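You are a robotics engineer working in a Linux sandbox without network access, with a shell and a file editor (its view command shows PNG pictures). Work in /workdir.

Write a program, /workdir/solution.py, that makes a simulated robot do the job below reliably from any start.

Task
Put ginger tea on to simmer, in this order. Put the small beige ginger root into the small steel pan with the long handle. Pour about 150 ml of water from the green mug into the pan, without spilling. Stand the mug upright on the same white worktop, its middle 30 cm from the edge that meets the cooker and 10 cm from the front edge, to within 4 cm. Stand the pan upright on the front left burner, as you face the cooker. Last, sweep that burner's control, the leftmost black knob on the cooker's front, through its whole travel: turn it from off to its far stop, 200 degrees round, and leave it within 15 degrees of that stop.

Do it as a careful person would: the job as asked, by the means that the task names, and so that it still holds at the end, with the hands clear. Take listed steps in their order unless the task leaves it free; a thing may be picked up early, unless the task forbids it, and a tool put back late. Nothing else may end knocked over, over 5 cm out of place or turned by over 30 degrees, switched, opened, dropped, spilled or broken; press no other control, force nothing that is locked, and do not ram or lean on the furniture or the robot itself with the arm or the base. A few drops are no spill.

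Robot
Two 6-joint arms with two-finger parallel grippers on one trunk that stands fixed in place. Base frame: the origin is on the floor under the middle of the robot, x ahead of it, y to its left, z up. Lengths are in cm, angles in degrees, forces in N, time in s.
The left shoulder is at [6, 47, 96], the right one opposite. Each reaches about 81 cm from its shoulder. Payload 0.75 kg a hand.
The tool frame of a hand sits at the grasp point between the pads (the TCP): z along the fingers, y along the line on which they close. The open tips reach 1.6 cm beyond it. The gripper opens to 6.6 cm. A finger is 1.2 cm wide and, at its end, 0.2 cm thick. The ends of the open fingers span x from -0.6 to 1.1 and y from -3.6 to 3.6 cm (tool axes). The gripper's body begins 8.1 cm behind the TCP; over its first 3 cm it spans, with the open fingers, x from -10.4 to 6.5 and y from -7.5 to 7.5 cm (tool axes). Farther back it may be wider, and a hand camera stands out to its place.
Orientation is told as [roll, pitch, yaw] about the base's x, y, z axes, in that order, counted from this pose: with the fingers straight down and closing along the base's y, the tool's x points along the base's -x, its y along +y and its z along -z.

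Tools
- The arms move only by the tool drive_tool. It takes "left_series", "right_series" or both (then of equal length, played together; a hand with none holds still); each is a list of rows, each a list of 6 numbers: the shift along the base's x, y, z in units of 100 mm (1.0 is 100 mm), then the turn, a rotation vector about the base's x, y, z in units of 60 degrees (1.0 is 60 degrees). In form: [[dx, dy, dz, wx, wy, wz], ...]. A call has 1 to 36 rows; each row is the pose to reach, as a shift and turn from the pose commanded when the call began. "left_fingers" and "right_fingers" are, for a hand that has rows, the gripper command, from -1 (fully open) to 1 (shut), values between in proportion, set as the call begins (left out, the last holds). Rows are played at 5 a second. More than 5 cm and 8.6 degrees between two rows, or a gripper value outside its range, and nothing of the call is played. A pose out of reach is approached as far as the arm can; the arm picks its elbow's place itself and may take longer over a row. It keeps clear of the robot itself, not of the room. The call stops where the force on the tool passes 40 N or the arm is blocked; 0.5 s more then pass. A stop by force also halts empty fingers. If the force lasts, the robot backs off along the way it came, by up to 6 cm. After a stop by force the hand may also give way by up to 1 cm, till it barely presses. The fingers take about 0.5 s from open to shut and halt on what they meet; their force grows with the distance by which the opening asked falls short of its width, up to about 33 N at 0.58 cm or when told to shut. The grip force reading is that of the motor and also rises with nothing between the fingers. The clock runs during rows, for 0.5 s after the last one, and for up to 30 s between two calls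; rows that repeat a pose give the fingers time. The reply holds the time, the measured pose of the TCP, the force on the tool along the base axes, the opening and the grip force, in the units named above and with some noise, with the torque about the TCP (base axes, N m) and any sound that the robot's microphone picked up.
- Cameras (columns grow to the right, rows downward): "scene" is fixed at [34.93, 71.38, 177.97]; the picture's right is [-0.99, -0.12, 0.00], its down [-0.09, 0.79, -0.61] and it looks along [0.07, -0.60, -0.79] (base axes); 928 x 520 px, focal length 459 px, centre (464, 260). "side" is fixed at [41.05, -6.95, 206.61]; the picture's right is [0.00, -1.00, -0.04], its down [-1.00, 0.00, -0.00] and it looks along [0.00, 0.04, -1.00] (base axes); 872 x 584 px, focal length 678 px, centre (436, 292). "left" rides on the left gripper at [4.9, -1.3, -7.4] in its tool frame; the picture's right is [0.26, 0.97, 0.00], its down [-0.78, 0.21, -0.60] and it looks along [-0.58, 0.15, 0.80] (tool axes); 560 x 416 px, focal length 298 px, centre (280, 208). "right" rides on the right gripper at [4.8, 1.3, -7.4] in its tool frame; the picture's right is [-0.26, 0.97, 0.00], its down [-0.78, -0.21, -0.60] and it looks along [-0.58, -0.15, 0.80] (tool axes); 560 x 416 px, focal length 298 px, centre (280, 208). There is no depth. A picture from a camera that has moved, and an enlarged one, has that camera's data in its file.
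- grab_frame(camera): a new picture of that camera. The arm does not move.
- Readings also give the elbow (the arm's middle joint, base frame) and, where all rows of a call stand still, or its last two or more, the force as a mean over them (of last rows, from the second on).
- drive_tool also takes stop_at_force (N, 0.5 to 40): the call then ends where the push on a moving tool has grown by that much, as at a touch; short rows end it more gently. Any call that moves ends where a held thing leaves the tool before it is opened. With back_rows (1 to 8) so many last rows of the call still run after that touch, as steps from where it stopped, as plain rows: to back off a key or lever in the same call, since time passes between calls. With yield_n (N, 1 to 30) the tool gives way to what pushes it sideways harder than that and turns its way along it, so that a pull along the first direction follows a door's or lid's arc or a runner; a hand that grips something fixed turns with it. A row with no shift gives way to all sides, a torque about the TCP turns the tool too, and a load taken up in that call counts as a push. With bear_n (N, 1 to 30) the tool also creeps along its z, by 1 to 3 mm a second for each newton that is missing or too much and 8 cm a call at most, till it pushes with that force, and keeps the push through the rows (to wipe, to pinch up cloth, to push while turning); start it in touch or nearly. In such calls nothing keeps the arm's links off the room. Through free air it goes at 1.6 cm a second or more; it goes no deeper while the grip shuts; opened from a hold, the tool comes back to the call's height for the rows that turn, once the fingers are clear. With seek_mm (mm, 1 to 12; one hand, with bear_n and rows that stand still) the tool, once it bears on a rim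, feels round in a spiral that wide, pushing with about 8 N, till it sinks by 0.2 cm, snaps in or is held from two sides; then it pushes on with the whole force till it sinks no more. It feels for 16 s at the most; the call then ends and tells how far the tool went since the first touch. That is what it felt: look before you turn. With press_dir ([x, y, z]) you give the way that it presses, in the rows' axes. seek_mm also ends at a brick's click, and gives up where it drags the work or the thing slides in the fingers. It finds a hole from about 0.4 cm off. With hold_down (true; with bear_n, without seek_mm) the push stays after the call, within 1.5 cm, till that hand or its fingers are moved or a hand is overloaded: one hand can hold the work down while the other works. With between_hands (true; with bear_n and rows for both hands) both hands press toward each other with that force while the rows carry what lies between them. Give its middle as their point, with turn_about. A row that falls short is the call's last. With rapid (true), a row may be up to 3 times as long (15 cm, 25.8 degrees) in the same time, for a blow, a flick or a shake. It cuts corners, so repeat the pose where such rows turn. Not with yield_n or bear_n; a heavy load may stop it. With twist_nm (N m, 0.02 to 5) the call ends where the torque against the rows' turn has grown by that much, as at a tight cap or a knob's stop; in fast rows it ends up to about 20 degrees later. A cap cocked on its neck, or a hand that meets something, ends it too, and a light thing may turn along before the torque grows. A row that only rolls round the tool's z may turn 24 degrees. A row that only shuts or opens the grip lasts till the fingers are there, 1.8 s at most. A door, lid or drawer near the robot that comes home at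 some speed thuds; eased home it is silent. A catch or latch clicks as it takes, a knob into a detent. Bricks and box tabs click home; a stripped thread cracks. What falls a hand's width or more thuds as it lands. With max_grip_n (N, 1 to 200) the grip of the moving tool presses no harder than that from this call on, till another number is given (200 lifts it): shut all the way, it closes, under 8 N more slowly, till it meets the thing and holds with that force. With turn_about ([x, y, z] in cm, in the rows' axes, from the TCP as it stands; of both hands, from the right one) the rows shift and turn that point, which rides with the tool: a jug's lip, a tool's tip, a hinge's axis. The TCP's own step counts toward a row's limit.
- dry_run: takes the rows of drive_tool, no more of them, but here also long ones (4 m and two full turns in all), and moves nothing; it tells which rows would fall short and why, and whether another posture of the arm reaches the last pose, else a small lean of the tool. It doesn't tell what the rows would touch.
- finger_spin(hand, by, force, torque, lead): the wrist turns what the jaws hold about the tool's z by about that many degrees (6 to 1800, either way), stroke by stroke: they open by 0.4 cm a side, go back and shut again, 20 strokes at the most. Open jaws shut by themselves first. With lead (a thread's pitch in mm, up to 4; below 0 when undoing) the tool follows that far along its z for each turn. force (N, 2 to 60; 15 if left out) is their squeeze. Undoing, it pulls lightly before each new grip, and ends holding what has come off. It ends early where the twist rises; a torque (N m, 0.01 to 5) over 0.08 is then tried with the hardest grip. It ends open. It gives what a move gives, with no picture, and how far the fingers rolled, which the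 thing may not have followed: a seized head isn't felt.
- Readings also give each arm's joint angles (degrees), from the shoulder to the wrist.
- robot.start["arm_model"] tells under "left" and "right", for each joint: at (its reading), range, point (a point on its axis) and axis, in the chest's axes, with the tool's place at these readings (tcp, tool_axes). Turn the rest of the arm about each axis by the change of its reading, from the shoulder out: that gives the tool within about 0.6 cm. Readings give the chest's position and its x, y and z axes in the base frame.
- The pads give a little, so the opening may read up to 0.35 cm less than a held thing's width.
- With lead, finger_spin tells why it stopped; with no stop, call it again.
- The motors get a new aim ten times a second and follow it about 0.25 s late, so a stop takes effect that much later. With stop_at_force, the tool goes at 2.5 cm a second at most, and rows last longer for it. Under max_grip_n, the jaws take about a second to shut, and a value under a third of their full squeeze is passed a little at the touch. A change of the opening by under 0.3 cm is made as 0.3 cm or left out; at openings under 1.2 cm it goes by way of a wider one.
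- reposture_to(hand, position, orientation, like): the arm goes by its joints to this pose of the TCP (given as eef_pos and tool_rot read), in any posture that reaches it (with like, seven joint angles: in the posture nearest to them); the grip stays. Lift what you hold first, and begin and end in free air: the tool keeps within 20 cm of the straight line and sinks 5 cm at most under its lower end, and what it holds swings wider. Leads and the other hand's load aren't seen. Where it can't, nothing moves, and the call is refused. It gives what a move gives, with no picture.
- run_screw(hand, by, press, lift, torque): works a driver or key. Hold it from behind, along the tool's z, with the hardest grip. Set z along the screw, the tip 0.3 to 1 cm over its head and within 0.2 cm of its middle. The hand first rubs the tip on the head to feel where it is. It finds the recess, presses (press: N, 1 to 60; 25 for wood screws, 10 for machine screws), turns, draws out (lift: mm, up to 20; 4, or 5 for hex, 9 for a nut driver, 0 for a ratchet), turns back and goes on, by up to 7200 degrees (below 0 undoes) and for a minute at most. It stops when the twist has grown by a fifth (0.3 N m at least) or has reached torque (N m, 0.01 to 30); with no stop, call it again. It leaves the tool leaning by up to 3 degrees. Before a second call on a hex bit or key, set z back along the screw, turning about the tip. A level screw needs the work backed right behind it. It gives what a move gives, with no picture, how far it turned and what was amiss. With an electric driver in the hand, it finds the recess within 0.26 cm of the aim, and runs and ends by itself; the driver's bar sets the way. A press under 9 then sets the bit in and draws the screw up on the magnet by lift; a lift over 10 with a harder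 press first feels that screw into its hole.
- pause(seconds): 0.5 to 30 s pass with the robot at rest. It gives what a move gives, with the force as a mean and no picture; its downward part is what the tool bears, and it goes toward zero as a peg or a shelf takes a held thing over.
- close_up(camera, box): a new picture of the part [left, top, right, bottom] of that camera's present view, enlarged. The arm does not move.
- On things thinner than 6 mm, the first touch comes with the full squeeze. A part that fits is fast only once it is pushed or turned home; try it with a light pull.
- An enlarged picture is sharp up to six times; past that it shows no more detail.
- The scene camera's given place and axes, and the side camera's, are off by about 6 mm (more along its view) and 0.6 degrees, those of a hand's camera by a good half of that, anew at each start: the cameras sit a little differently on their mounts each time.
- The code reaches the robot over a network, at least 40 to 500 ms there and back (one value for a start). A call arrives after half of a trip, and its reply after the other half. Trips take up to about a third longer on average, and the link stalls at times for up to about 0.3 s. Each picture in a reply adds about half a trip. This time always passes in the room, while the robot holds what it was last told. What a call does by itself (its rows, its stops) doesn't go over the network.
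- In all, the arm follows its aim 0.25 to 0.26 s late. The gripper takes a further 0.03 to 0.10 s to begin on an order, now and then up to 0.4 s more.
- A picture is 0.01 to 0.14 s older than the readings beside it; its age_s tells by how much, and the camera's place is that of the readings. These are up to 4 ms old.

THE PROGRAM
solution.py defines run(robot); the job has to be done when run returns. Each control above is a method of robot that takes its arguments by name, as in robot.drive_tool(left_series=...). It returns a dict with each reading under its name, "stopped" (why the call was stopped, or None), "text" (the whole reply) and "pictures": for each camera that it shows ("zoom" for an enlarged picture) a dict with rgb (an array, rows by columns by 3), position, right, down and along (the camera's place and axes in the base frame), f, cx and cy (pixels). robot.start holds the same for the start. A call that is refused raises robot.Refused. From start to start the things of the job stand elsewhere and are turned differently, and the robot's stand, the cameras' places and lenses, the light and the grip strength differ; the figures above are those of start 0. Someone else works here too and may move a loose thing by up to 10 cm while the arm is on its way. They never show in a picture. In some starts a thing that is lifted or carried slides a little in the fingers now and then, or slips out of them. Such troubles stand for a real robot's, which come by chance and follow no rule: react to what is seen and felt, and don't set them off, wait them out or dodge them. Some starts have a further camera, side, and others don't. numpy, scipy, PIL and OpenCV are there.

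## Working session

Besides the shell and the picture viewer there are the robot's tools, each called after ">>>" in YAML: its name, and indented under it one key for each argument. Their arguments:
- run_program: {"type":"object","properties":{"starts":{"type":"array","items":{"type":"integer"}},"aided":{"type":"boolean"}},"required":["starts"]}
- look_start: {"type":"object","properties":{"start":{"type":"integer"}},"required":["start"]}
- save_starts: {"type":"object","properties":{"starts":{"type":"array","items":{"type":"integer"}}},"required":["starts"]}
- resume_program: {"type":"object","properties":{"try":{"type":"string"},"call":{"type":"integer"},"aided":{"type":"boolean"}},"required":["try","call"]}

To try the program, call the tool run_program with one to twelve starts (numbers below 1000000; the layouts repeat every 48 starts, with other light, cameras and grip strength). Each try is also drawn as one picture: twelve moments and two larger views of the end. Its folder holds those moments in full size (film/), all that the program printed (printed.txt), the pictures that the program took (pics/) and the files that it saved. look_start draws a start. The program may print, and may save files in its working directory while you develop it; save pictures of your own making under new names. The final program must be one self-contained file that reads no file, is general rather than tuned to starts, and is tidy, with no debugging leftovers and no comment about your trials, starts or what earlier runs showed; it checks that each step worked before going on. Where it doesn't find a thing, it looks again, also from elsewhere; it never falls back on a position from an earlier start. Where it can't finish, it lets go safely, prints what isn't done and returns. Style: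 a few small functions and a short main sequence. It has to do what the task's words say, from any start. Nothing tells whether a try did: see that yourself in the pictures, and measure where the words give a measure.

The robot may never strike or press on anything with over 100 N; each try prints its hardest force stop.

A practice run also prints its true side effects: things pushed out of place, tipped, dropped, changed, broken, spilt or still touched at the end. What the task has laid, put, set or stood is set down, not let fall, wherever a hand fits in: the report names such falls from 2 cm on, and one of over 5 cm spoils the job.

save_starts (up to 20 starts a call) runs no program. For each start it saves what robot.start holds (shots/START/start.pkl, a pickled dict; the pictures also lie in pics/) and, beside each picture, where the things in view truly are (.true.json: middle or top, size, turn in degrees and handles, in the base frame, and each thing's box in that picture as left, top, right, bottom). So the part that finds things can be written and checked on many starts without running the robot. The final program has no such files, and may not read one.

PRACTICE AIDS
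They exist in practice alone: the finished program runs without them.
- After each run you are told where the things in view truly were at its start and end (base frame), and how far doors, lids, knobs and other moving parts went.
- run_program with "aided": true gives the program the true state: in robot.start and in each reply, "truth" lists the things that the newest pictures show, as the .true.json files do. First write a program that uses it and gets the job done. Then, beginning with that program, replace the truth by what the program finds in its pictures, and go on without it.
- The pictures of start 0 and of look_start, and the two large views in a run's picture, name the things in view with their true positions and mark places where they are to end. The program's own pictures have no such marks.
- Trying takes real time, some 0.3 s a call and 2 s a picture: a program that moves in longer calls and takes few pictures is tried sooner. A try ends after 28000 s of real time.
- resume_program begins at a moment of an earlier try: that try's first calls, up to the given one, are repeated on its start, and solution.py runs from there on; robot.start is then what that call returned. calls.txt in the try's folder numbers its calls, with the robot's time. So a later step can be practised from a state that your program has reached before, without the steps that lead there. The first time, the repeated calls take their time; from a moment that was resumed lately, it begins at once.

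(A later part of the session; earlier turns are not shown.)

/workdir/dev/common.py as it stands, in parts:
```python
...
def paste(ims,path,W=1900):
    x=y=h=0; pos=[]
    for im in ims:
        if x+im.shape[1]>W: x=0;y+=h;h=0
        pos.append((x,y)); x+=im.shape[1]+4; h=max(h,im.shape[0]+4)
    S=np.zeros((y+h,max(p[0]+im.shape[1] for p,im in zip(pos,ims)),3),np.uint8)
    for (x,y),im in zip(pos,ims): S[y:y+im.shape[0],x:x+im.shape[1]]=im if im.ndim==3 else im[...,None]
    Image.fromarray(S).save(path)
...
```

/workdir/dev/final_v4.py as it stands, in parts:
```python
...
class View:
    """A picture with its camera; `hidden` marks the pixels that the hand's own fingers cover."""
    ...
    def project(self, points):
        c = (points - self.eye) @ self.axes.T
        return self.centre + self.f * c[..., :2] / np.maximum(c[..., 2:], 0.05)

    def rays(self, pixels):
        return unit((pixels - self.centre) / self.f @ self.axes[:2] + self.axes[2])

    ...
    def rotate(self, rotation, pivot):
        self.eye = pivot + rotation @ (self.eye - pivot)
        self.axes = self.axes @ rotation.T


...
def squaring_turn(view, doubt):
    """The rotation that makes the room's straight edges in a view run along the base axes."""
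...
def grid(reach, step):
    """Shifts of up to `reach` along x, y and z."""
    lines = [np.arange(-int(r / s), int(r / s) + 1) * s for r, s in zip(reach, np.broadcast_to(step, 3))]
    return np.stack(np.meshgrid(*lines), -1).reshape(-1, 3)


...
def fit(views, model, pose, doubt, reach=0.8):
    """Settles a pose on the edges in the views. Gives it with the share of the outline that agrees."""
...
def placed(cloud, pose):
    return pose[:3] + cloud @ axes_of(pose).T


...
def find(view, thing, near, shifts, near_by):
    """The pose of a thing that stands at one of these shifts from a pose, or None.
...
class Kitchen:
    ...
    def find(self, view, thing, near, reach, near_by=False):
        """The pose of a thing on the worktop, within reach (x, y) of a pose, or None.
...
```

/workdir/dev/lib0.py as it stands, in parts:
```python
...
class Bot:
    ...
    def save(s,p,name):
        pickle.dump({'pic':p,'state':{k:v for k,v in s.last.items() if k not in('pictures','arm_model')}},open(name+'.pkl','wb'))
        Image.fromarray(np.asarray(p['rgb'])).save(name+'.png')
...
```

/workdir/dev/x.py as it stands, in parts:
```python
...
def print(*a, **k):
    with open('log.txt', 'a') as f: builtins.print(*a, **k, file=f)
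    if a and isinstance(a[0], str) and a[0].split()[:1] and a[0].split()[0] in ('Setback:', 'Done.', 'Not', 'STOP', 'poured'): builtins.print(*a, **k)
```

View /workdir/dev/v_a.png

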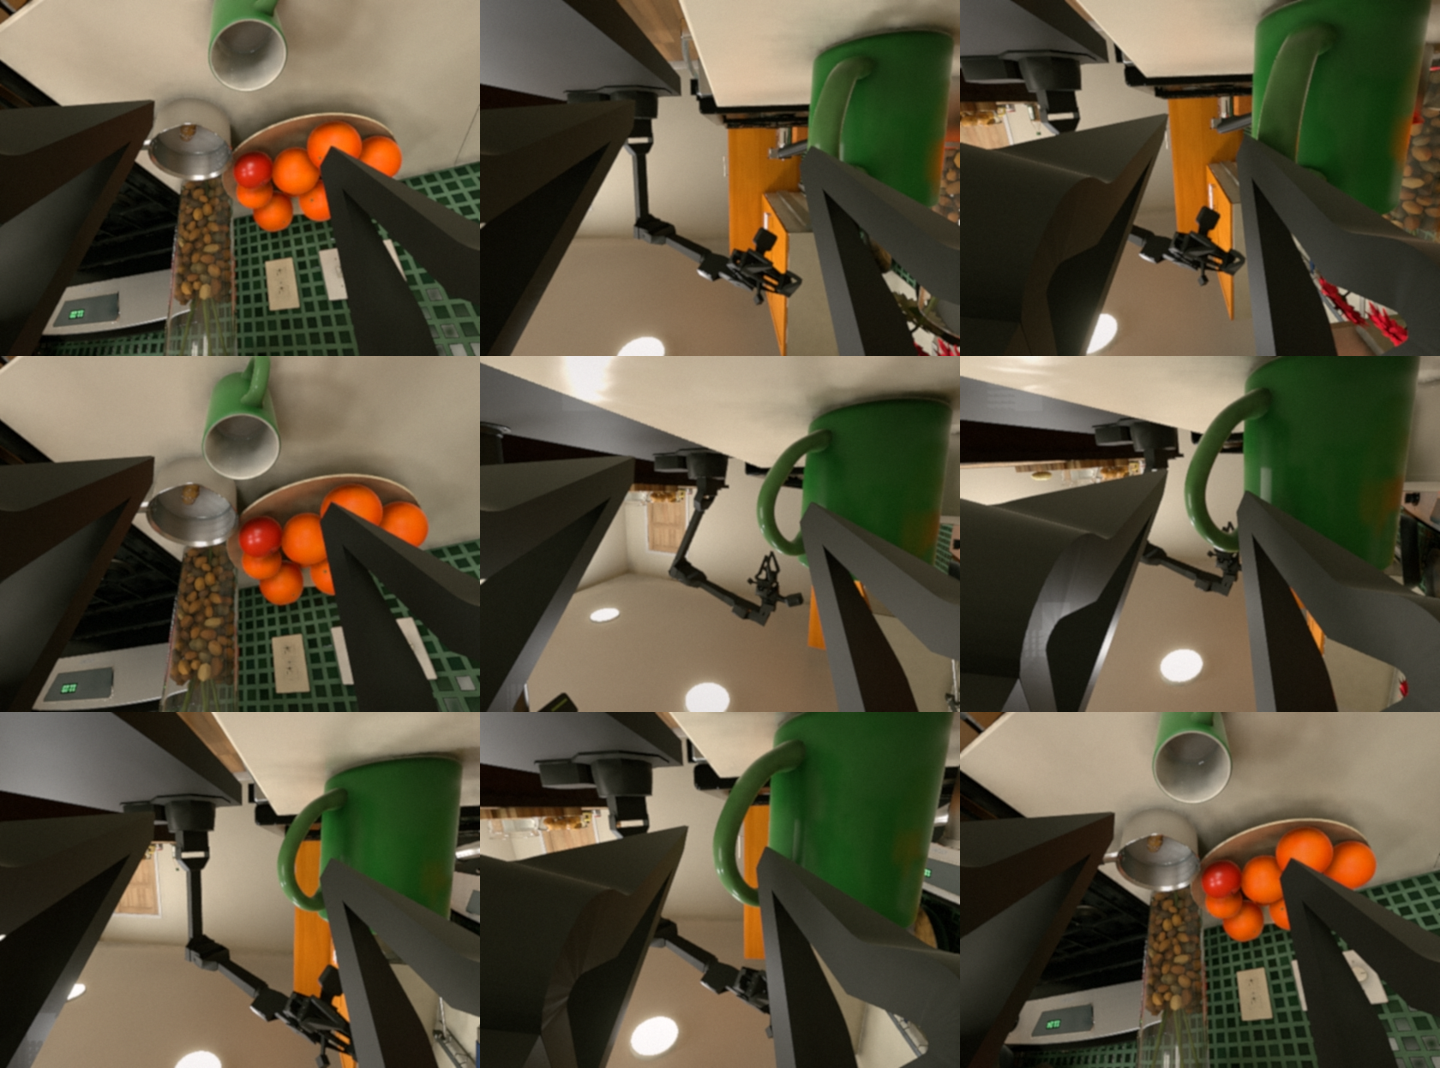

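```bash
cd /workdir; ls src; grep -n "def look_down" -B1 -A32 src/*.py | cut -d- -f3- ; grep -n "^def find" -A32 src/*.py | cut -d- -f3-; grep -n "^def mug_model" -B22 -A28 src/*.py | cut -d- -f3-
```

```text
a_geom.py
b_view.py
c_models.py
d_arm.py
e_find.py
f_kitchen.py
g_ginger.py
h_mug.py
i_pan.py
k_knob.py
z_main.py

src/f_kitchen.py:89:    def look_down(self, hand, thing, spot, distance, dip, aside=0.12):
        """Inspects a thing from above, aiming at a spot given in its own frame, each time from farther off."""
        distances = iter(distance + 2 * np.arange(LOOKS))

        def go_and_look(pose):
            hand.hover(placed(spot, pose), next(distances), dip, aside)
            return hand.hide_load(hand.look())
        return self.inspect(hand, thing, go_and_look)

    def overlook_pan(self):
        def go_and_look(pose):
            self.right.overlook(pose[:3] + 12 * Z, 34)
            return self.right.look()
        self.inspect(self.right, PAN, go_and_look)

    def obstacles(self, *things):
        return cKDTree(np.vstack([placed(thing.cloud, self.poses[thing.name]) for thing in things]))
src/e_find.py:13:def find(view, thing, near, shifts, near_by):
    """The pose of a thing that stands at one of these shifts from a pose, or None.

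    From near by, its height is fitted too, and a fainter outline will do, the more so where it was expected.
    """
    spots = candidates(view, thing.body, np.r_[near[:4], 0, 0], shifts, thing.yaws, thing.margin, 6)
    if thing.model is not thing.body:
        around = grid((1.8 * thing.margin,) * 2 + (0,), 0.6 * thing.margin + 0.1)
        spots = [search(view, thing.model, spot, around, range(0, 360, 5), 0.38) for spot in spots]

    def certainty(found):
        pose, score = found
        return score / thing.sure / (1 if not near_by else 0.75 if norm(pose[:2] - near[:2]) > 2 else 0.55)
    doubt = [2, 2, near_by, 15 * (thing is not BOWL), 0, 0]
    pose, score = max((fit([view], thing.model, spot, doubt, 0.6) for spot in spots), key=certainty)
    pose[3] = wrap(pose[3])
    LOG.append((thing.name, pose, score))  #dbg
    return pose if certainty((pose, score)) > 1 else None


src/e_find.py:33:def find_corner(view):
    pose = search(view, corner_model, np.r_[38, -5, WORKTOP_Z, 0, 0, 0], grid((20, 35, 0), 0.7), [0], 0.8)
    pose, score = fit([view], corner_model, pose, [2, 2, 0, 0, 0, 0])
    LOG.append(('corner', pose, score))  #dbg
    return pose[:3] if score > 0.5 else None
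LOG = []  #dbg

src/i_pan.py:11:def find_burner(kitchen):
    """The middle of the burner nearest to the worktop's corner, level with its grate."""
    near = np.r_[kitchen.corner + [15, -17, 0.2], 0, 0, 0]
    for view in burner_views(kitchen.right, near[:3] - 2 * X):
        ring = search(view, burner_model, near, grid((8, 8, 0), 0.25), [0], 0.35)
        print('burner', ring[:3] - kitchen.corner, contrast(view, burner_model, ring, np.zeros((1, 3)), 0.35), turn_of(kitchen.right.skew))  #dbg
        if contrast(view, burner_model, ring, np.zeros((1, 3)), 0.35)[0] > 0.55:
            return np.r_[ring[:2], GRATE_Z]
    raise Setback("the burner wasn't found")


def pan_grip(pan, dip, back=0.0, above=0.0, roll=90):
    """One finger lies along the top of the handle and one under it, so that the pan can't swing down."""
    place = pan[:3] + (15.5 + back) * heading(pan[3]) + (7.3 + 0.24 * back + above) * Z
    return place, aim(pan[3] + 180, dip) @ turn(Z * roll)


def sight_handle(hand, pan):
    """The pan's pose by its handle, seen end on and from a little above, so that it shows against the worktop."""
    for back, above in ((9, 1.2), (10, 2.6), (9, 0)):
        hand.move(*pan_grip(pan, 27, back, above), speed=6, within=0.4)
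        show(hand, 'near')  #dbg
        view = hand.look()
        spots = candidates(view, pan_handle_end_on, pan, grid((1.8, 1.8, 2.8), 0.3), [0], 0.2, 3)
        seen, score = best_fit(view, pan_handle_end_on, spots, [0.5, 0.5, 0.5, 0, 0, 0], 0.4)
        print('handle', seen[:3] - pan[:3], round(score, 2), turn_of(hand.skew))  #dbg
        if score > 0.24:
            return seen
    raise Setback("the pan's handle isn't before the fingers")


def grip_handle(hand, seen):
    """The hand dips more than the handle slopes, so that its body clears the cooker's grate.
    heights = np.linspace(1, MUG_HEIGHT - 0.5, 14)[:, None] * Z
    edges = [curve_edge(MUG_RADIUS * heading(a) + heights, -heading(a), eye, "green")
             for a in (facing - half, facing + half)]
    front = heading(facing + np.linspace(-0.9, 0.9, 20) * half)
    around = heading(facing + np.linspace(-180, 180, 36, endpoint=False))
    if eye[2] > -2.5:
        foot = curve_edge(3.32 * front + 0.55 * Z, Z, eye, "green")
        edges.append(foot._replace(points=foot.points - 0.55 * foot.inward))
    else:
        edges.append(curve_edge(3.35 * around, around, eye, "green"))
    if eye[2] > MUG_HEIGHT + 1.5:
        edges.append(curve_edge(3.75 * around + MUG_HEIGHT * Z, around, eye, "green"))
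    else:
        edges.append(curve_edge(3.85 * front + (MUG_HEIGHT - 0.05) * Z, -Z, eye, "green"))
    return edges


def mug_ear(eye):
    return [e._replace(seen=~before_cylinder(e.points, eye, MUG_RADIUS + 0.2, MUG_HEIGHT))
            for e in bar_edges(MUG_EAR, 0.75, 0.45, eye, "green")]


src/c_models.py:47:def mug_model(eye):
    return mug_body(eye) + mug_ear(eye)


def pan_handle(eye):
    edges = bar_edges(PAN_GRIP[:, :3], PAN_GRIP[:, 3], 1.05, eye, "dark")
    arc = np.radians(np.linspace(20, 160, 6))
    root = np.column_stack([9.1 - 0.25 * np.sin(arc), 1.1 * np.cos(arc), 5.4 + 0.9 * np.sin(arc)])
    return edges + [curve_edge(root, X, eye, "dark")]


def pan_handle_end_on(eye):
    return [hull_edge(PAN_GRIP_SKIN, eye, "dark")]


def pan_bowl(eye, spout=0.0):
    angles = np.linspace(-180, 180, 48, endpoint=False)
    spout = spout * np.exp(-((angles + 90) / 17) ** 2)
    rim = (PAN_RADIUS + spout)[:, None] * heading(angles) + PAN_HEIGHT * Z
    far = heading(bearing(eye) + 180 + np.linspace(-70, 70, 16))
    floor = 6.1 * far + 0.5 * Z
    at_rim = floor + (eye - floor) * (PAN_HEIGHT - 0.5) / max(eye[2] - 0.5, 0.1)
    return [curve_edge(rim, -heading(angles), eye, "~dark"),
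            curve_edge(floor, Z, eye, "~dark", norm(at_rim[:, :2]) < 6)]


def pan_model(eye):
    return pan_handle(eye) + pan_bowl(eye, spout=0.85)
```

```bash
cd /workdir; python3 - <<'E'
from PIL import Image
r='runs/094_start24006/'
names=['pics/132_left.png','pics/136_left.png','pics/140_left.png','pics/133_zoom.png','pics/137_zoom.png','pics/141_zoom.png']
ims=[Image.open(r+n).convert('RGB').resize((480,356)) for n in names]
W=Image.new('RGB',(480*3,356*2))
for i,m in enumerate(ims): W.paste(m,(480*(i%3),356*(i//3)))
W.save('dev/v_a.png')
E
```

```text
(no output)
```

View /workdir/dev/v_a.png

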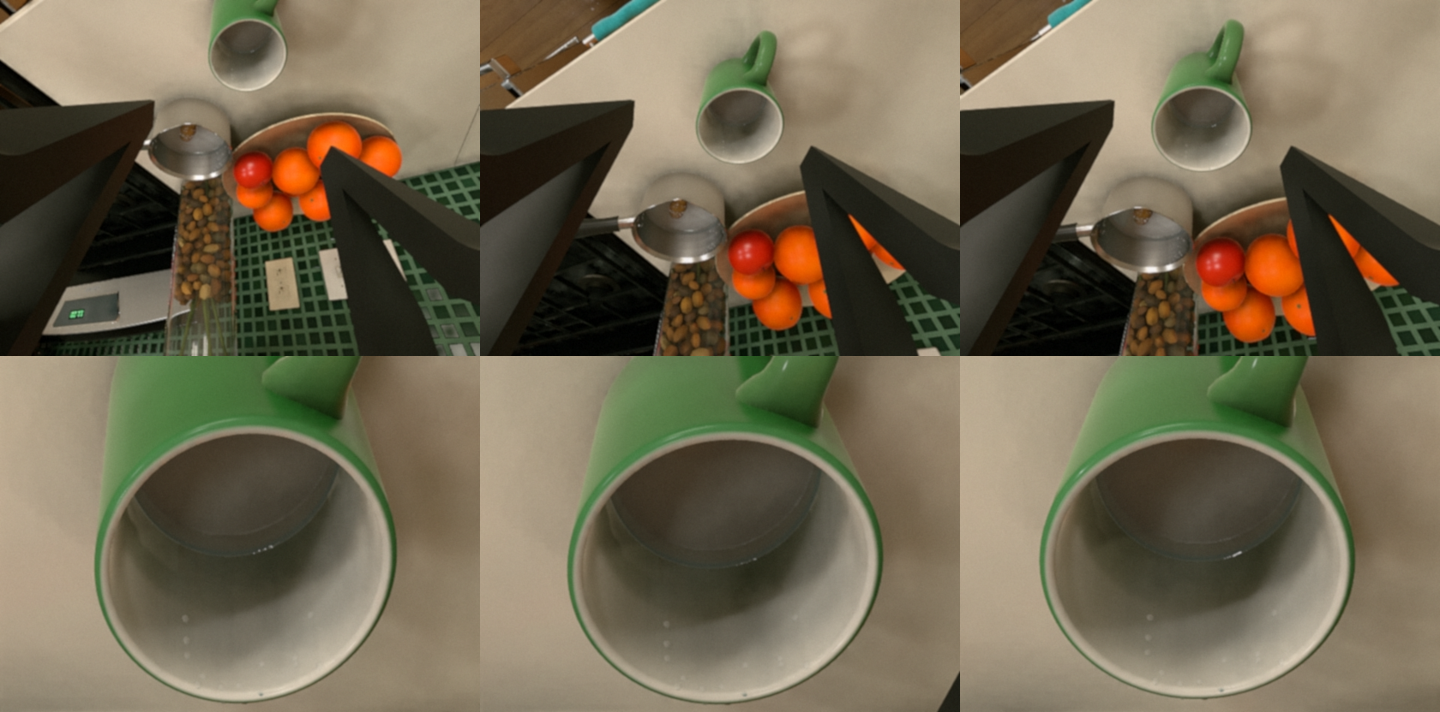

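```bash
cd /workdir; sed -n 1,88p src/f_kitchen.py; grep -n "def hover" -A24 src/d_arm.py; grep -n "^def fit" -A45 src/b_view.py
```

```text
class Kitchen:
    """The hands, the fixed cameras, where the things were last seen, and the worktop's corner at the cooker."""

    def __init__(self, robot):
        readings = dict(robot.start)
        self.left, self.right = Hand(robot, "left", readings), Hand(robot, "right", readings)
        self.cameras = [name for name in ("scene", "side") if name in robot.start["pictures"]]
        self.corner = self.burner = None
        self.poses = {}
        self.water_to_keep = None

    def fixed_views(self, place, radius):
        """Each fixed camera's enlarged picture of what lies round a place."""
        for camera in self.cameras:
            whole = View(self.left.call("grab_frame", camera=camera)["pictures"][camera])
            view = View(self.left.call("close_up", camera=camera, box=whole.box(place, radius))["pictures"]["zoom"])
            view.rotate(squaring_turn(whole, 0.5), view.eye)
            yield view

    def hand_views(self, places):
        """Pictures from the left hand, which looks at each of these places in turn."""
        for place in places:
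            self.left.hover(place, 26, 75)
            yield self.left.look()

    def find(self, view, thing, near, reach, near_by=False):
        """The pose of a thing on the worktop, within reach (x, y) of a pose, or None.

        The right hand sees the pan at a flat angle, where the arm's error in height matters much.
        """
        shifts = grid((*reach, 3 * (near_by and thing is PAN)), (1.15 * thing.margin, 1.15 * thing.margin, 1))
        x, y, _ = (near[:3] + shifts - self.corner).T
        shifts = shifts[(x > 0) & (y > 0) & (x < (37 if thing.name == "pan" else 27))]
        return find(view.without_cooker(self.corner) if thing is PAN else view, thing, near, shifts, near_by)

    def park(self):
        self.right.park()
        self.left.park()

    def survey(self):
        """Finds the worktop's corner, which counts once a near look shows it where another picture did."""
        self.park()
        ahead = np.array([48.0, 8, WORKTOP_Z])
        spots = [ahead + [-8, y, 0] for y in (-5, -17, 7)]
        for guess in map(find_corner, chain(self.fixed_views(ahead, 50), self.hand_views(spots))):
            if guess is not None:
                self.corner = find_corner(next(self.hand_views([guess + [4, 8, 0]])))
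                print('corner', [(p[:2], round(float(s), 2)) for n, p, s in LOG[-2:]], turn_of(self.left.skew))  #dbg
                if self.corner is not None and norm(self.corner - guess) < 4:
                    return self.locate(GINGER, MUG, PAN)
        raise Setback("the worktop's corner wasn't found")

    def locate(self, *things):
        """Seeks things all over the worktop, from one viewpoint after another."""
        self.park()
        middle = np.r_[self.corner + [18, 22, 0], 0]
        spots = [self.corner + [x, y, 0] for x, y in ((12, 20), (22, 12), (12, 35))]
        for view in chain(self.fixed_views(middle[:3], 30), self.hand_views(spots)):
            found = {thing.name: self.find(view, thing, middle, (18, 22)) for thing in things}
            print('locate', [(n, p[:4], round(float(s), 2)) for n, p, s in LOG[-len(things):]])  #dbg
            self.poses.update({name: pose for name, pose in found.items() if pose is not None})
            things = [thing for thing in things if found[thing.name] is None]
            if not things:
                return
        raise Setback(f"the {things[0].name} wasn't found")

    def on_worktop(self, thing):
        return self.poses[thing.name][1] > self.corner[1]

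    def inspect(self, hand, thing, go_and_look):
        """Takes a near look at a thing, following it if it has been moved. Gives its pose and the view."""
        for _ in range(LOOKS):
            expected = self.poses[thing.name]
            view = go_and_look(expected)
            seen = self.find(view, thing, expected, (11, 11), near_by=True)
            print('inspect', LOG[-1][0], LOG[-1][1][:4], round(LOG[-1][2], 2), turn_of(hand.skew))  #dbg
            if seen is None:
                if not hand.load:
                    self.locate(PAN if thing is BOWL else thing)
            elif norm(seen[:2] - expected[:2]) > 3:
                self.poses[thing.name] = np.r_[seen[:2], expected[2], seen[3:]]
            else:
                self.poses[thing.name] = seen
                return seen, view
        raise Setback(f"the {thing.name} doesn't show from near by")

193:    def hover(self, target, distance, dip, aside=0.12):
194-        """Has the camera look at a place past the fingers, as steeply as the arm can, up to `dip`."""
195-        course = bearing(target - SHOULDERS[self.side])
196-        ahead = distance * np.array([-0.11, aside if self.side == "left" else -aside, 1])
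197-        self.travel(*first_in_reach(self.side, [(target - aim(course, d) @ ahead, aim(course, d))
198-                                                for d in range(dip, 25, -3)]))
199-
200-    def overlook(self, target, distance):
201-        """Has the camera, rolled above the fingers, look down between them at a place beyond the arm's reach."""
202-        course = bearing(target - SHOULDERS[self.side])
203-
204-        def pose(dip):
205-            sight = aim(course, dip)[:, 2]
206-            axes = turn(130 * sight) @ aim(course, dip + 22)
207-            return target - distance * sight - axes @ CAMERA_PLACE, axes
208-        self.travel(*first_in_reach(self.side, map(pose, range(48, 10, -3))))
209-
210-    def touch(self, direction, force, rows):
211-        """Goes on until the tool bears lightly on something."""
212-        self.play([(self.place, self.axes)] * rows, bear_n=force, press_dir=direction.tolist())
213-
214-    def fingers(self, opening, rows=3, **options):
215-        command = float(np.clip(1 - opening / 3.3, -1, 1))
216-        self.play([(self.place, self.axes)] * rows, **{f"{self.side}_fingers": command}, **options)
217-        return self.opening
227:def fit(views, model, pose, doubt, reach=0.8):
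228-    """Settles a pose on the edges in the views. Gives it with the share of the outline that agrees."""
229-    start, doubt = np.array(pose, float), np.array(doubt, float)
230-    pose, free = start.copy(), np.flatnonzero(doubt)
231-    for reach in reach * np.array([1, 1, 0.7, 0.5, 0.35, 0.25, 0.25]):
232-        slopes, misses, weights, counted, seen = [], [], [], [], 0
233-        spins = np.radians([turn_of(axes_of(pose + 0.01 * step) @ axes_of(pose).T) * 100 for step in np.eye(6)[3:]])
234-        for view in views:
235-            for edge in placed_edges(view, model, pose):
236-                near = max(reach, 2 / np.median(view.scale(edge.points)))
237-                miss, clear, shown = edge_offsets(view, edge, near)
238-                slopes.append(np.c_[edge.inward, np.cross(edge.points - pose[:3], edge.inward) @ spins.T][:, free])
239-                misses.append(miss)
240-                weights.append(clear * shown / (1 + (2 * miss / near) ** 2) ** 2)
241-                counted.append(shown)
242-                seen += edge.seen.sum()
243-        slope, miss, weight = np.vstack(slopes), np.concatenate(misses), np.concatenate(weights)
244-        weighted, prior = slope.T * weight / 0.15 ** 2, 1 / doubt[free] ** 2
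245-        pose[free] += np.linalg.solve(weighted @ slope + np.diag(prior),
246-                                      weighted @ miss - prior * (pose - start)[free])
247-    return pose, weight.sum() / max(np.concatenate(counted).sum(), 0.5 * seen)
248-
249-
250-def best_fit(view, model, poses, doubt, reach):
251-    return max((fit([view], model, pose, doubt, reach) for pose in poses), key=lambda found: found[1])
252-
```

```bash
cd /workdir; cat > dev/t47.py <<'E'
import sys, glob, json, os
import numpy as np
from PIL import Image
sys.path.insert(0, 'dev')
import final_v4 as S
np.set_printoptions(precision=2, suppress=True, linewidth=200)
def load(p):
    d = json.load(open(p[:-4] + '.json')); d['rgb'] = np.array(Image.open(p).convert('RGB')); return S.View(d)
for run in sorted(glob.glob(f'runs/{sys.argv[1]}*')):
    pics = sorted(glob.glob(run + '/pics/*.png'))
    print(run)
    for a, b in zip(pics, pics[1:]):
        if a.endswith('left.png') and b.endswith('zoom.png') and not a.endswith('000_left.png'):
            v, z = load(a), load(b)
            d = json.load(open(a[:-4] + '.json'))
            aimed = z.rays(z.size[None] / 2.0)[0]
            R = S.squaring_turn(v, 3.0)
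            at = z.eye + aimed * (S.WORKTOP_Z + 7 - z.eye[2]) / aimed[2] - 7 * S.Z
            v.rotate(R, v.eye); z.rotate(R, z.eye)
            best = S.find(v, S.MUG, np.r_[at, 150, 0, 0], S.grid((4, 4, 1.6), 0.8), True)
            if best is None: print('  none'); continue
            mug, score = S.fit([v, z], S.mug_model, best, [1, 1, 1, 5, 0, 0], 0.3)
            print('  ', os.path.basename(a)[:3], np.array(d['position']), np.array(d['along']), mug[:4], round(score, 2), v.project(S.placed(np.array([[7.5, 0, 6.0]]), mug))[0])
E
python3 dev/t47.py 094_start24006; sed -n 100,192p src/d_arm.py; grep -n "def first_in_reach" -A14 src/d_arm.py
```

```text
runs/094_start24006
   055 [ 26.32  13.26 124.01] [ 0.53 -0.55 -0.64] [ 40.56   3.05  91.46 151.23] 0.39 [297.89  27.02]
   059 [ 28.72  11.82 120.28] [ 0.49 -0.53 -0.69] [ 40.5    3.02  91.8  150.91] 0.38 [286.72  34.31]
   066 [ 29.56  11.21 117.93] [ 0.5  -0.53 -0.68] [ 40.44   3.03  91.95 150.63] 0.37 [286.05  25.41]
   132 [ 28.94  19.21 125.93] [ 0.71 -0.36 -0.6 ] [ 43.1   14.77  91.85 132.86] 0.38 [327.8  -46.98]
   136 [ 32.55  18.73 122.56] [ 0.49 -0.35 -0.8 ] [ 43.98  14.83  91.26 132.16] 0.27 [338.84  42.48]
   140 [ 34.03  19.62 119.61] [ 0.5  -0.35 -0.79] [ 43.61  14.68  91.77 132.5 ] 0.3 [323.86  28.24]
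   168 [ 32.28  17.99 124.11] [ 0.67 -0.38 -0.64] [ 46.49  11.53  91.82 138.83] 0.37 [308.45  -0.72]
   172 [ 34.47  17.78 121.35] [ 0.57 -0.39 -0.72] [ 46.16  11.23  92.13 137.95] 0.4 [317.73  34.04]
   179 [ 35.6   17.67 118.77] [ 0.56 -0.4  -0.72] [ 46.44  11.57  92.17 138.36] 0.37 [320.21  25.67]
   209 [ 29.59  19.6  125.83] [ 0.69 -0.41 -0.6 ] [ 40.77  11.8   92.18 177.87] 0.23 [220.43 -43.28]
   213 [ 31.12  17.52 122.09] [ 0.51 -0.4  -0.76] [ 43.13  12.86  91.86 136.3 ] 0.34 [341.45  33.98]
   218 [ 33.65  18.   119.61] [ 0.49 -0.37 -0.79] [ 43.16  12.86  91.82 136.39] 0.3 [315.01  27.55]

    @property
    def span(self):
        return span_of(self.side, self.place, self.axes)

    def note_hold(self, pose):
        """Remembers how the thing at this pose sits in the hand."""
        self.hold = self.axes.T @ (pose[:3] - self.place), self.axes.T @ axes_of(pose)

    def held_pose(self, slip=np.eye(3)):
        return pose_of(self.place + self.axes @ slip @ self.hold[0], self.axes @ slip @ self.hold[1])

    @property
    def held_tilt(self):
        return norm(self.held_pose()[4:])

    def bringing(self, place, axes):
        """The tool's pose that has the held thing at this place, with these axes."""
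        tool = axes @ self.hold[1].T
        return place - tool @ self.hold[0], tool

    def about_wrist(self, axes, waist=0):
        """The tool's pose with these axes that leaves shoulder and elbow as they are, the waist turned by so much."""
        return SHOULDERS[self.side] + turn(waist * Z) @ self.span + HAND_LENGTH * axes[:, 2], axes

    def play(self, poses, **options):
        """Plays poses as rows, from where the tool is. Tells whether they all ran."""
        place, axes = self.place, self.axes
        for first in range(0, len(poses), 36):
            part = poses[first:first + 36]
            rows = [np.r_[(p - place) / 10, turn_of(a @ axes.T) / 60].tolist() for p, a in part]
            if self.call("drive_tool", **{f"{self.side}_series": rows}, **options)["stopped"]:
                print('STOP', self.readings['stopped'][:75])  #dbg
                self.check_load()
                return False
            if norm(turn_of(part[-1][1] @ self.axes.T)) > 6: print('SHORT', self.reading('joint angles').round())  #dbg
            place, axes = part[-1]
        self.check_load()
        return True

    def move(self, place, axes=None, speed=12.0, within=4.0, **options):
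        """Goes straight to a pose and makes up for sag till it is `within` so many cm of it."""
        axes = self.axes if axes is None else axes
        goal = drawn_in(self.side, place, axes), axes
        stops = 0
        for _ in range(5):
            poses = between((self.place, self.axes), goal, speed / 5, min(0.6 * speed, 8))
            stopped = not self.play(poses + poses[-1:], **options)
            miss = max(norm(goal[0] - self.place), norm(turn_of(goal[1] @ self.axes.T)) / 4)
            if miss < within or stopped and "stop_at_force" in options:
                return
            stops += stopped
            if stops > (3 if self.load else 1):
                raise Setback(f"the {self.side} arm is blocked")
            if stopped and self.load and norm(self.span) > 42 and self.place[2] > self.taken_at[0][2] + 2:
                self.fold()

    def creep(self, place, axes):
        """Goes straight in short steps, so that the joints' friction can't take the tool far off the line."""
        for pose in between((self.place, axes), (place, axes), 1.1, 8):
            self.move(*pose, speed=4, within=0.6)

    def fold(self):
        """Draws a loaded arm in, first raising the shoulder and then bending the elbow.

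        Were both done at once with the arm stretched, the joints' friction would read as a collision.
        """
        span, axes = self.span, self.axes
        high, eased = (self.place - span + turn(angle * unit(np.cross(span, Z))) @ span * 1.005 for angle in (15, 10))
        corners = [(place, axes) for place in (self.place, high, eased, np.r_[eased[:2], self.place[2] + 1])]
        self.play([pose for start, end in zip(corners, corners[1:]) for pose in between(start, end, 1.4, 8)])
        print('folded', norm(span).round(1), norm(self.span).round(1), self.place, self.reading('wrist_force'))  #dbg

    def swing_to(self, place, axes):
        """Goes through free air by the joints, into the posture that is farthest from their stops."""
        place = drawn_in(self.side, place, axes @ self.skew.T)
        like = max(postures(self.side, place, axes @ self.skew.T), key=wrist_ease)
        orientation = Rotation.from_matrix(axes @ self.skew.T @ FINGERS_DOWN).as_euler("xyz", degrees=True)
        return not self.call("reposture_to", hand=self.side, position=place.tolist(), orientation=orientation.tolist(),
                             like=like.tolist())["stopped"]

    def travel(self, place, axes):
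        """Rises clear of the things on the worktop, crosses over, and comes down to a pose."""
        if self.place[2] < CLEAR_Z - 1:
            self.move(np.r_[self.place[:2], CLEAR_Z])
        self.swing_to(np.r_[place[:2], max(place[2], CLEAR_Z)], axes)
        self.move(place, axes, within=0.6)

    def park(self):
        place = SHOULDERS[self.side] + [22, 0, 20]
        if norm(self.place - place) > 4:
            self.travel(place, FINGERS_DOWN)

54:def first_in_reach(side, poses):
55-    for pose in poses:
56-        if in_reach(side, *pose):
57-            return pose
58-    raise Setback(f"the {side} arm can't reach")
59-
60-
61-def between(start, end, step, swing):
62-    """Poses from one to another, the last included, at most `step` and `swing` apart."""
63-    rotation = turn_of(end[1] @ start[1].T)
64-    count = int(np.ceil(max(norm(end[0] - start[0]) / step, norm(rotation) / swing, 1)))
65-    return [(start[0] + share * (end[0] - start[0]), turn(share * rotation) @ start[1])
66-            for share in np.arange(1, count + 1) / count]
67-
68-
```

```bash
cd /workdir; python3 - <<'E'
import json, numpy as np
for n in ('076','080','146','149','184','188'):
    d=json.load(open(f'runs/094_start24006/pics/{n}_left.json'))
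    a=np.array(d['along']); print(n, d['position'], a.round(2), round(np.degrees(np.arctan2(a[1],a[0]))))
E
python3 dev/t47.py 094 | awk '/runs/{print} /^   /{print}' | cut -c1-8,48-140 | head -120
```

```text
076 [35.83, 22.06, 96.7] [-0.16 -0.96  0.25] -100
080 [36.33, 18.01, 96.17] [-0.04 -0.93  0.37] -92
146 [34.61, 32.37, 97.33] [ 0.02 -0.97  0.25] -89
149 [36.47, 28.09, 96.22] [ 0.16 -0.92  0.36] -80
184 [45.86, 30.75, 97.17] [-0.36 -0.9   0.24] -112
188 [46.52, 27.28, 96.41] [-0.28 -0.89  0.36] -108
runs/094
   052 [ ] [ 50.15  11.7   90.86 149.47] 0.37 [310.11  27.98]
   057 [5] [ 50.02  11.93  91.06 149.42] 0.38 [311.35  25.59]
   063 [5] [ 50.01  11.92  91.07 149.21] 0.4 [307.6   27.73]
   131 [2] [ 52.09  19.97  90.81 156.88] 0.38 [272.87   8.79]
   138 [9] [ 51.89  19.87  91.03 157.05] 0.38 [307.44  26.95]
   142 [2] [ 51.76  20.13  90.99 156.88] 0.42 [308.29  21.82]
runs/094
   054 [4] [ 45.45   8.47  91.94 149.06] 0.38 [320.05   4.55]
   059 [9] [ 45.46   8.26  92.07 150.11] 0.37 [295.25  33.38]
   064 [2] [ 45.39   8.02  92.34 149.55] 0.36 [299.37  24.9 ]
   127 [9] [  48.59   17.59   91.86 -174.92] 0.4 [247.76 -27.95]
   132 [6] [ 48.23  17.69  92.27 154.17] 0.5 [311.66  30.64]
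   136 [9] [ 48.77  17.37  92.42 154.42] 0.36 [303.62  25.56]
runs/094
   049 [9] [ 44.97  27.63  91.34 149.83] 0.37 [328.68  42.18]
   054 [7] [ 44.96  27.5   91.4  149.57] 0.35 [320.24  29.25]
   059 [8] [ 44.91  27.47  91.43 149.63] 0.35 [323.61  27.45]
   119 [6] [ 47.36  35.77  91.39 154.56] 0.32 [329.27  18.22]
   123 [6] [ 46.93  36.02  91.29 155.15] 0.38 [328.39  33.92]
   128 [2] [ 46.58  35.37  91.23 154.25] 0.43 [325.52  34.65]
runs/094
   055 [4] [ 40.56   3.05  91.46 151.23] 0.39 [297.89  27.02]
   059 [9] [ 40.5    3.02  91.8  150.91] 0.38 [286.72  34.31]
   066 [8] [ 40.44   3.03  91.95 150.63] 0.37 [286.05  25.41]
   132 [ ] [ 43.1   14.77  91.85 132.86] 0.38 [327.8  -46.98]
   136 [ ] [ 43.98  14.83  91.26 132.16] 0.27 [338.84  42.48]
   140 [9] [ 43.61  14.68  91.77 132.5 ] 0.3 [323.86  28.24]
   168 [4] [ 46.49  11.53  91.82 138.83] 0.37 [308.45  -0.72]
   172 [2] [ 46.16  11.23  92.13 137.95] 0.4 [317.73  34.04]
   179 [2] [ 46.44  11.57  92.17 138.36] 0.37 [320.21  25.67]
   209 [ ] [ 40.77  11.8   92.18 177.87] 0.23 [220.43 -43.28]
   213 [6] [ 43.13  12.86  91.86 136.3 ] 0.34 [341.45  33.98]
   218 [9] [ 43.16  12.86  91.82 136.39] 0.3 [315.01  27.55]
runs/094
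   053 [2] [ 40.03  22.91  92.22 149.97] 0.36 [322.94  33.24]
   058 [9] [ 39.75  22.67  92.14 150.33] 0.39 [301.72  25.08]
   064 [9] [ 39.68  22.64  92.22 149.44] 0.38 [311.09  26.3 ]
   122 [ ] [ 41.67  32.5   91.95 150.63] 0.47 [297.21 -45.21]
   127 [8] [ 41.89  32.52  92.11 150.02] 0.39 [354.83  27.98]
   131 [9] [ 42.6   32.96  92.29 152.34] 0.26 [325.18  34.51]
runs/094
   053 [6] [ 45.16  21.56  90.63 150.17] 0.36 [316.71  40.66]
   059 [6] [ 44.89  21.73  91.27 149.46] 0.34 [317.99  29.04]
   066 [6] [ 45.01  21.75  91.11 149.54] 0.35 [316.2   24.12]
   125 [7] [ 46.89  30.3   90.8  156.86] 0.36 [328.53  49.57]
   132 [6] [ 47.31  30.77  90.84 157.63] 0.32 [321.42  29.61]
   136 [4] [ 46.96  30.55  91.17 156.85] 0.34 [319.14  28.86]
runs/094
   054 [6] [ 44.95  26.08  91.35 149.78] 0.34 [313.31  53.65]
   059 [5] [ 45.01  26.13  91.5  149.7 ] 0.34 [323.48  32.65]
   065 [4] [ 45.04  26.31  91.52 149.88] 0.35 [323.34  29.44]
   130 [9] [ 46.73  34.    90.89 166.04] 0.36 [323.93  65.7 ]
   135 [4] [ 47.03  34.39  91.01 166.69] 0.33 [317.55  29.3 ]
   139 [5] [ 46.52  34.15  91.56 166.18] 0.34 [308.72  23.05]
runs/094
   049 [6] [ 40.04  27.33  91.02 149.62] 0.35 [326.85  31.83]
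   054 [4] [ 39.77  27.34  91.66 149.53] 0.36 [322.08  30.85]
   059 [5] [ 39.73  27.27  91.82 149.32] 0.37 [321.9   28.31]
   120 [9] [ 42.33  35.12  91.49 159.79] 0.44 [370.12  71.32]
   125 [3] [ 41.96  35.22  91.68 157.22] 0.4 [322.28  34.95]
   129 [9] [ 43.74  35.87  90.83 161.42] 0.25 [326.44  17.04]
runs/094
   059 [6] [ 40.69  12.2   91.35 149.56] 0.41 [306.82  41.47]
   066 [7] [ 40.66  12.14  91.74 149.45] 0.41 [296.07  25.24]
   072 [7] [ 40.58  12.25  91.74 149.47] 0.39 [297.91  19.69]
   131 [4] [ 42.92  20.74  91.63 158.09] 0.4 [288.29  10.48]
   136 [7] [ 42.82  20.6   91.72 157.95] 0.42 [299.97  26.07]
   141 [7] [ 42.76  20.71  91.74 157.91] 0.41 [300.13  22.  ]
runs/094
   054 [1] [ 45.83  16.84  91.32 149.7 ] 0.37 [312.92  39.09]
   059 [7] [ 45.81  17.03  91.76 150.32] 0.35 [308.37  27.47]
   064 [8] [ 45.71  17.12  91.79 149.36] 0.37 [310.7   22.33]
   126 [ ] [ 48.12  25.76  91.15 162.5 ] 0.4 [295.15  12.17]
   131 [8] [ 47.93  25.72  91.66 162.47] 0.36 [305.78  29.48]
   137 [7] [ 47.91  25.6   91.76 162.46] 0.39 [303.6  23.8]
runs/094
   057 [1] [ 49.7   11.79  91.58 149.33] 0.44 [302.8   39.96]
   062 [3] [ 49.58  11.99  91.84 149.42] 0.35 [312.34  21.57]
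   068 [4] [ 49.57  11.98  91.91 149.19] 0.35 [309.06  28.07]
   136 [6] [ 52.03  21.1   91.63 162.61] 0.4 [285.8  35.9]
   141 [8] [ 51.82  20.78  92.   162.31] 0.41 [306.32  28.44]
   145 [1] [ 51.87  21.27  92.02 162.59] 0.4 [302.19  22.86]
runs/094
   052 [8] [ 39.88  17.37  91.02 149.17] 0.38 [292.55  35.66]
   057 [7] [ 40.01  17.42  91.12 149.72] 0.33 [303.88  28.28]
   063 [7] [ 40.02  17.61  91.89 150.42] 0.33 [302.98  25.14]
   123 [5] [ 41.12  26.27  91.89 148.01] 0.41 [313.98  11.27]
   128 [6] [ 42.26  26.87  91.13 149.18] 0.31 [319.61  27.94]
   132 [7] [ 42.03  26.87  91.89 149.34] 0.32 [323.17  26.75]
```

```bash
cd /workdir; cat src/k_knob.py; cat src/z_main.py; ls runs/094_start24027/pics | grep png | tail -22 | tr '\n' ' '; sed -n 128,163p runs/094_start24027/calls.txt | awk '{printf "%s:%s:%s ", $1,$2,$4}'
```

```text
# ---------------------------------------------------------------- the knob

def knob_grip(pivot, swing, back=0.0):
    """The tool's pose on the knob's base, swung about the knob's axis. It dips, to clear the robot's stand."""
    around = turn(-X * swing)
    return pivot + around @ [-2.35 - back, 0.2, 0.7], around @ aim(0, 47)


def read_knob(hand, pivot, swing, reach):
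    """Where the knob near this place stands and how far it is turned."""
    for back, look_swing in ((2.4, swing), (3.6, swing + 12), (5, 10)):
        hand.move(*knob_grip(pivot, look_swing, back), within=0.5, **{f"{hand.side}_fingers": -1})
        view = hand.look()
        spots = candidates(view, dial_model, np.r_[pivot, 0, 0, -90], grid([reach] * 3, (0.7, 0.3, 0.3)), [0], 0.3, 3)
        dial, score = best_fit(view, dial_model, spots, [2, 2, 2, 0, 0, 0], 0.5)
        mark = search(view, mark_model, dial, grid((0, 0.16, 0.16), 0.05), range(-60, 300, 4), 0.08)
        mark, plain = fit([view], mark_model, mark, [0, 0.5, 0.5, 15, 0, 0], 0.12)
        print('knob', dial[:3] - pivot, round(score, 2), 'angle', round(mark[3], 1), round(plain, 2), true_knob(hand))  #dbg
        if min(score, plain) > 0.4:
            return dial[:3], mark[3]
    raise Setback("the knob doesn't show")


def stroke_start(side, pivot):
    """The first swing about the knob's axis at which the wrist keeps away from the shoulder and from its stops."""
    def easy(swing):
        poses = [knob_grip(pivot, swing, back) for back in (0, 3.4)]
        return all(norm(span_of(side, *pose)) > 15 and 0 < postures(side, *pose)[0][6] < 160 for pose in poses)
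    return next(filter(easy, range(-25, 10, 5)), 10)


def stroke_knob(hand, pivot, start, swing):
    """Turns the knob by its round base, with a grip so light that it slips at the stop."""
    hand.move(*knob_grip(pivot, start, 1.3), speed=4, within=0.3)
    hand.move(*knob_grip(pivot, start), speed=3)
    hand.touch(X, 3, 5)
    print('at', turn(X * start) @ (hand.place - pivot), hand.reading('wrist_force'))  #dbg
    hand.fingers(0, rows=8, max_grip_n=14)
    place, axes = hand.place, hand.axes
    swings = [*np.linspace(0, swing, int(swing / 4) + 2)[1:], swing]
    hand.play([(pivot + turn(-X * a) @ (place - pivot), turn(-X * a) @ axes) for a in swings])
    print('turned', round(swing), hand.opening, turn(X * (start + swing)) @ (hand.place - pivot), hand.reading('wrist_force'))  #dbg
    hand.fingers(6.6, rows=4)
    hand.move(hand.place - 3 * X, speed=8)


def turn_knob(kitchen):
    """The knob is at its stop when it reads so and a further stroke turns it no more."""
    hand = kitchen.right
    pivot = kitchen.corner + [-2.8, -14, -6]
    first = stroke_start(hand.side, pivot)
    hand.travel(*knob_grip(pivot, max(first, 0), 4.5))
    pivot, _ = read_knob(hand, pivot - 1.5 * X, max(first, 0), 3.5)
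    before = 0
    for _ in range(16):
        pivot, angle = read_knob(hand, pivot, first, 1.5)
        if KNOB_TRAVEL - 7 < angle < before + 2:
            return hand.move(hand.place + 15 * Z)
        stroke_knob(hand, pivot, first, np.clip(KNOB_TRAVEL + 12 - angle, 14, 42))
        before = angle
    raise Setback("the knob hasn't come to its far stop")


# ---------------------------------------------------------------- the job

def clear_hands(kitchen):
    for hand in (kitchen.left, kitchen.right):
        for _ in range(3):
            try:
                hand.withdraw()
                break
            except Exception as trouble:
                print(f"Setback: {trouble}")


def attempt(kitchen, step, things):
    """Tries a step a few times. Whatever goes wrong, the hands withdraw, and these things are sought anew."""
    for number in range(6):
        try:
            sought = list(filter(kitchen.on_worktop, things))
            if number and sought:
                kitchen.locate(*sought)
            step(kitchen)
            return True
        except Exception as trouble:
            print(f"Setback: {trouble}")
            if not isinstance(trouble, Setback): import traceback; builtins.print(traceback.format_exc()[-700:])  #dbg
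            clear_hands(kitchen)
    return False


def run(robot):
    START.update(robot.start)  #dbg
    kitchen = Kitchen(robot)
    steps = [("finding the things", Kitchen.survey, ()),
             ("the ginger into the pan", put_ginger, (MUG, PAN)),
             ("the water into the pan and the mug to its place", add_water, (MUG, PAN)),
             ("the pan onto the burner", put_pan, (PAN,)),
             ("the knob to its far stop", turn_knob, ())]
    while steps and attempt(kitchen, *steps[0][1:]):
        steps.pop(0)
    clear_hands(kitchen)
    print("Not done: " + "; ".join(step[0] for step in steps) if steps else "Done.")
100_zoom.png 106_right.png 107_zoom.png 126_left.png 127_zoom.png 131_left.png 132_zoom.png 137_left.png 138_zoom.png 146_right.png 149_right.png 154_right.png 182_right.png 195_right.png 199_right.png 201_right.png 212_right.png 215_right.png 226_right.png 237_right.png 250_right.png 261_right.png 128:198.1:drive_tool 129:199.2:drive_tool 130:200.2:drive_tool 131:201.2:drive_tool 132:202.2:drive_tool 133:204.4:drive_tool 134:205.7:drive_tool 135:207.3:drive_tool 136:209.9:drive_tool 137:212.0:drive_tool 138:214.2:drive_tool 139:216.8:drive_tool 140:221.2:drive_tool 141:222.4:drive_tool 142:224.1:drive_tool 143:225.1:drive_tool 144:227.7:drive_tool 145:229.5:drive_tool 146:231.3:drive_tool 147:234.0:drive_tool 148:235.2:drive_tool 149:236.4:drive_tool 150:238.8:reposture_to 151:239.8:drive_tool 152:239.9:grab_frame 153:242.2:reposture_to 154:244.8:drive_tool 155:245.8:drive_tool 156:246.8:drive_tool 157:247.8:drive_tool 158:248.9:drive_tool 159:249.9:drive_tool 160:250.9:drive_tool 161:252.1:drive_tool 162:253.2:drive_tool 163:254.2:drive_tool 
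```

```bash
cd /workdir; python3 - <<'E'
from PIL import Image
import json, numpy as np
r='runs/094_start24027/pics/'
names=['182','195','199','201','212','215']
ims=[Image.open(r+n+'_right.png').convert('RGB').resize((480,356)) for n in names]
for n in names:
    d=json.load(open(r+n+'_right.json')); print(n,d['position'],np.round(d['along'],2))
W=Image.new('RGB',(480*3,356*2))
for i,m in enumerate(ims): W.paste(m,(480*(i%3),356*(i//3)))
W.save('dev/v_a.png')
E
```

```text
182 [36.21, -24.78, 122.99] [ 0.74  0.27 -0.61]
195 [18.44, -15.86, 87.54] [ 0.97 -0.19 -0.16]
199 [17.87, -16.98, 87.55] [ 0.98 -0.09 -0.15]
201 [16.38, -16.88, 87.85] [ 0.98 -0.08 -0.15]
212 [18.63, -17.23, 87.49] [ 0.99 -0.05 -0.14]
215 [18.85, -15.73, 88.38] [ 0.97  0.   -0.23]
```

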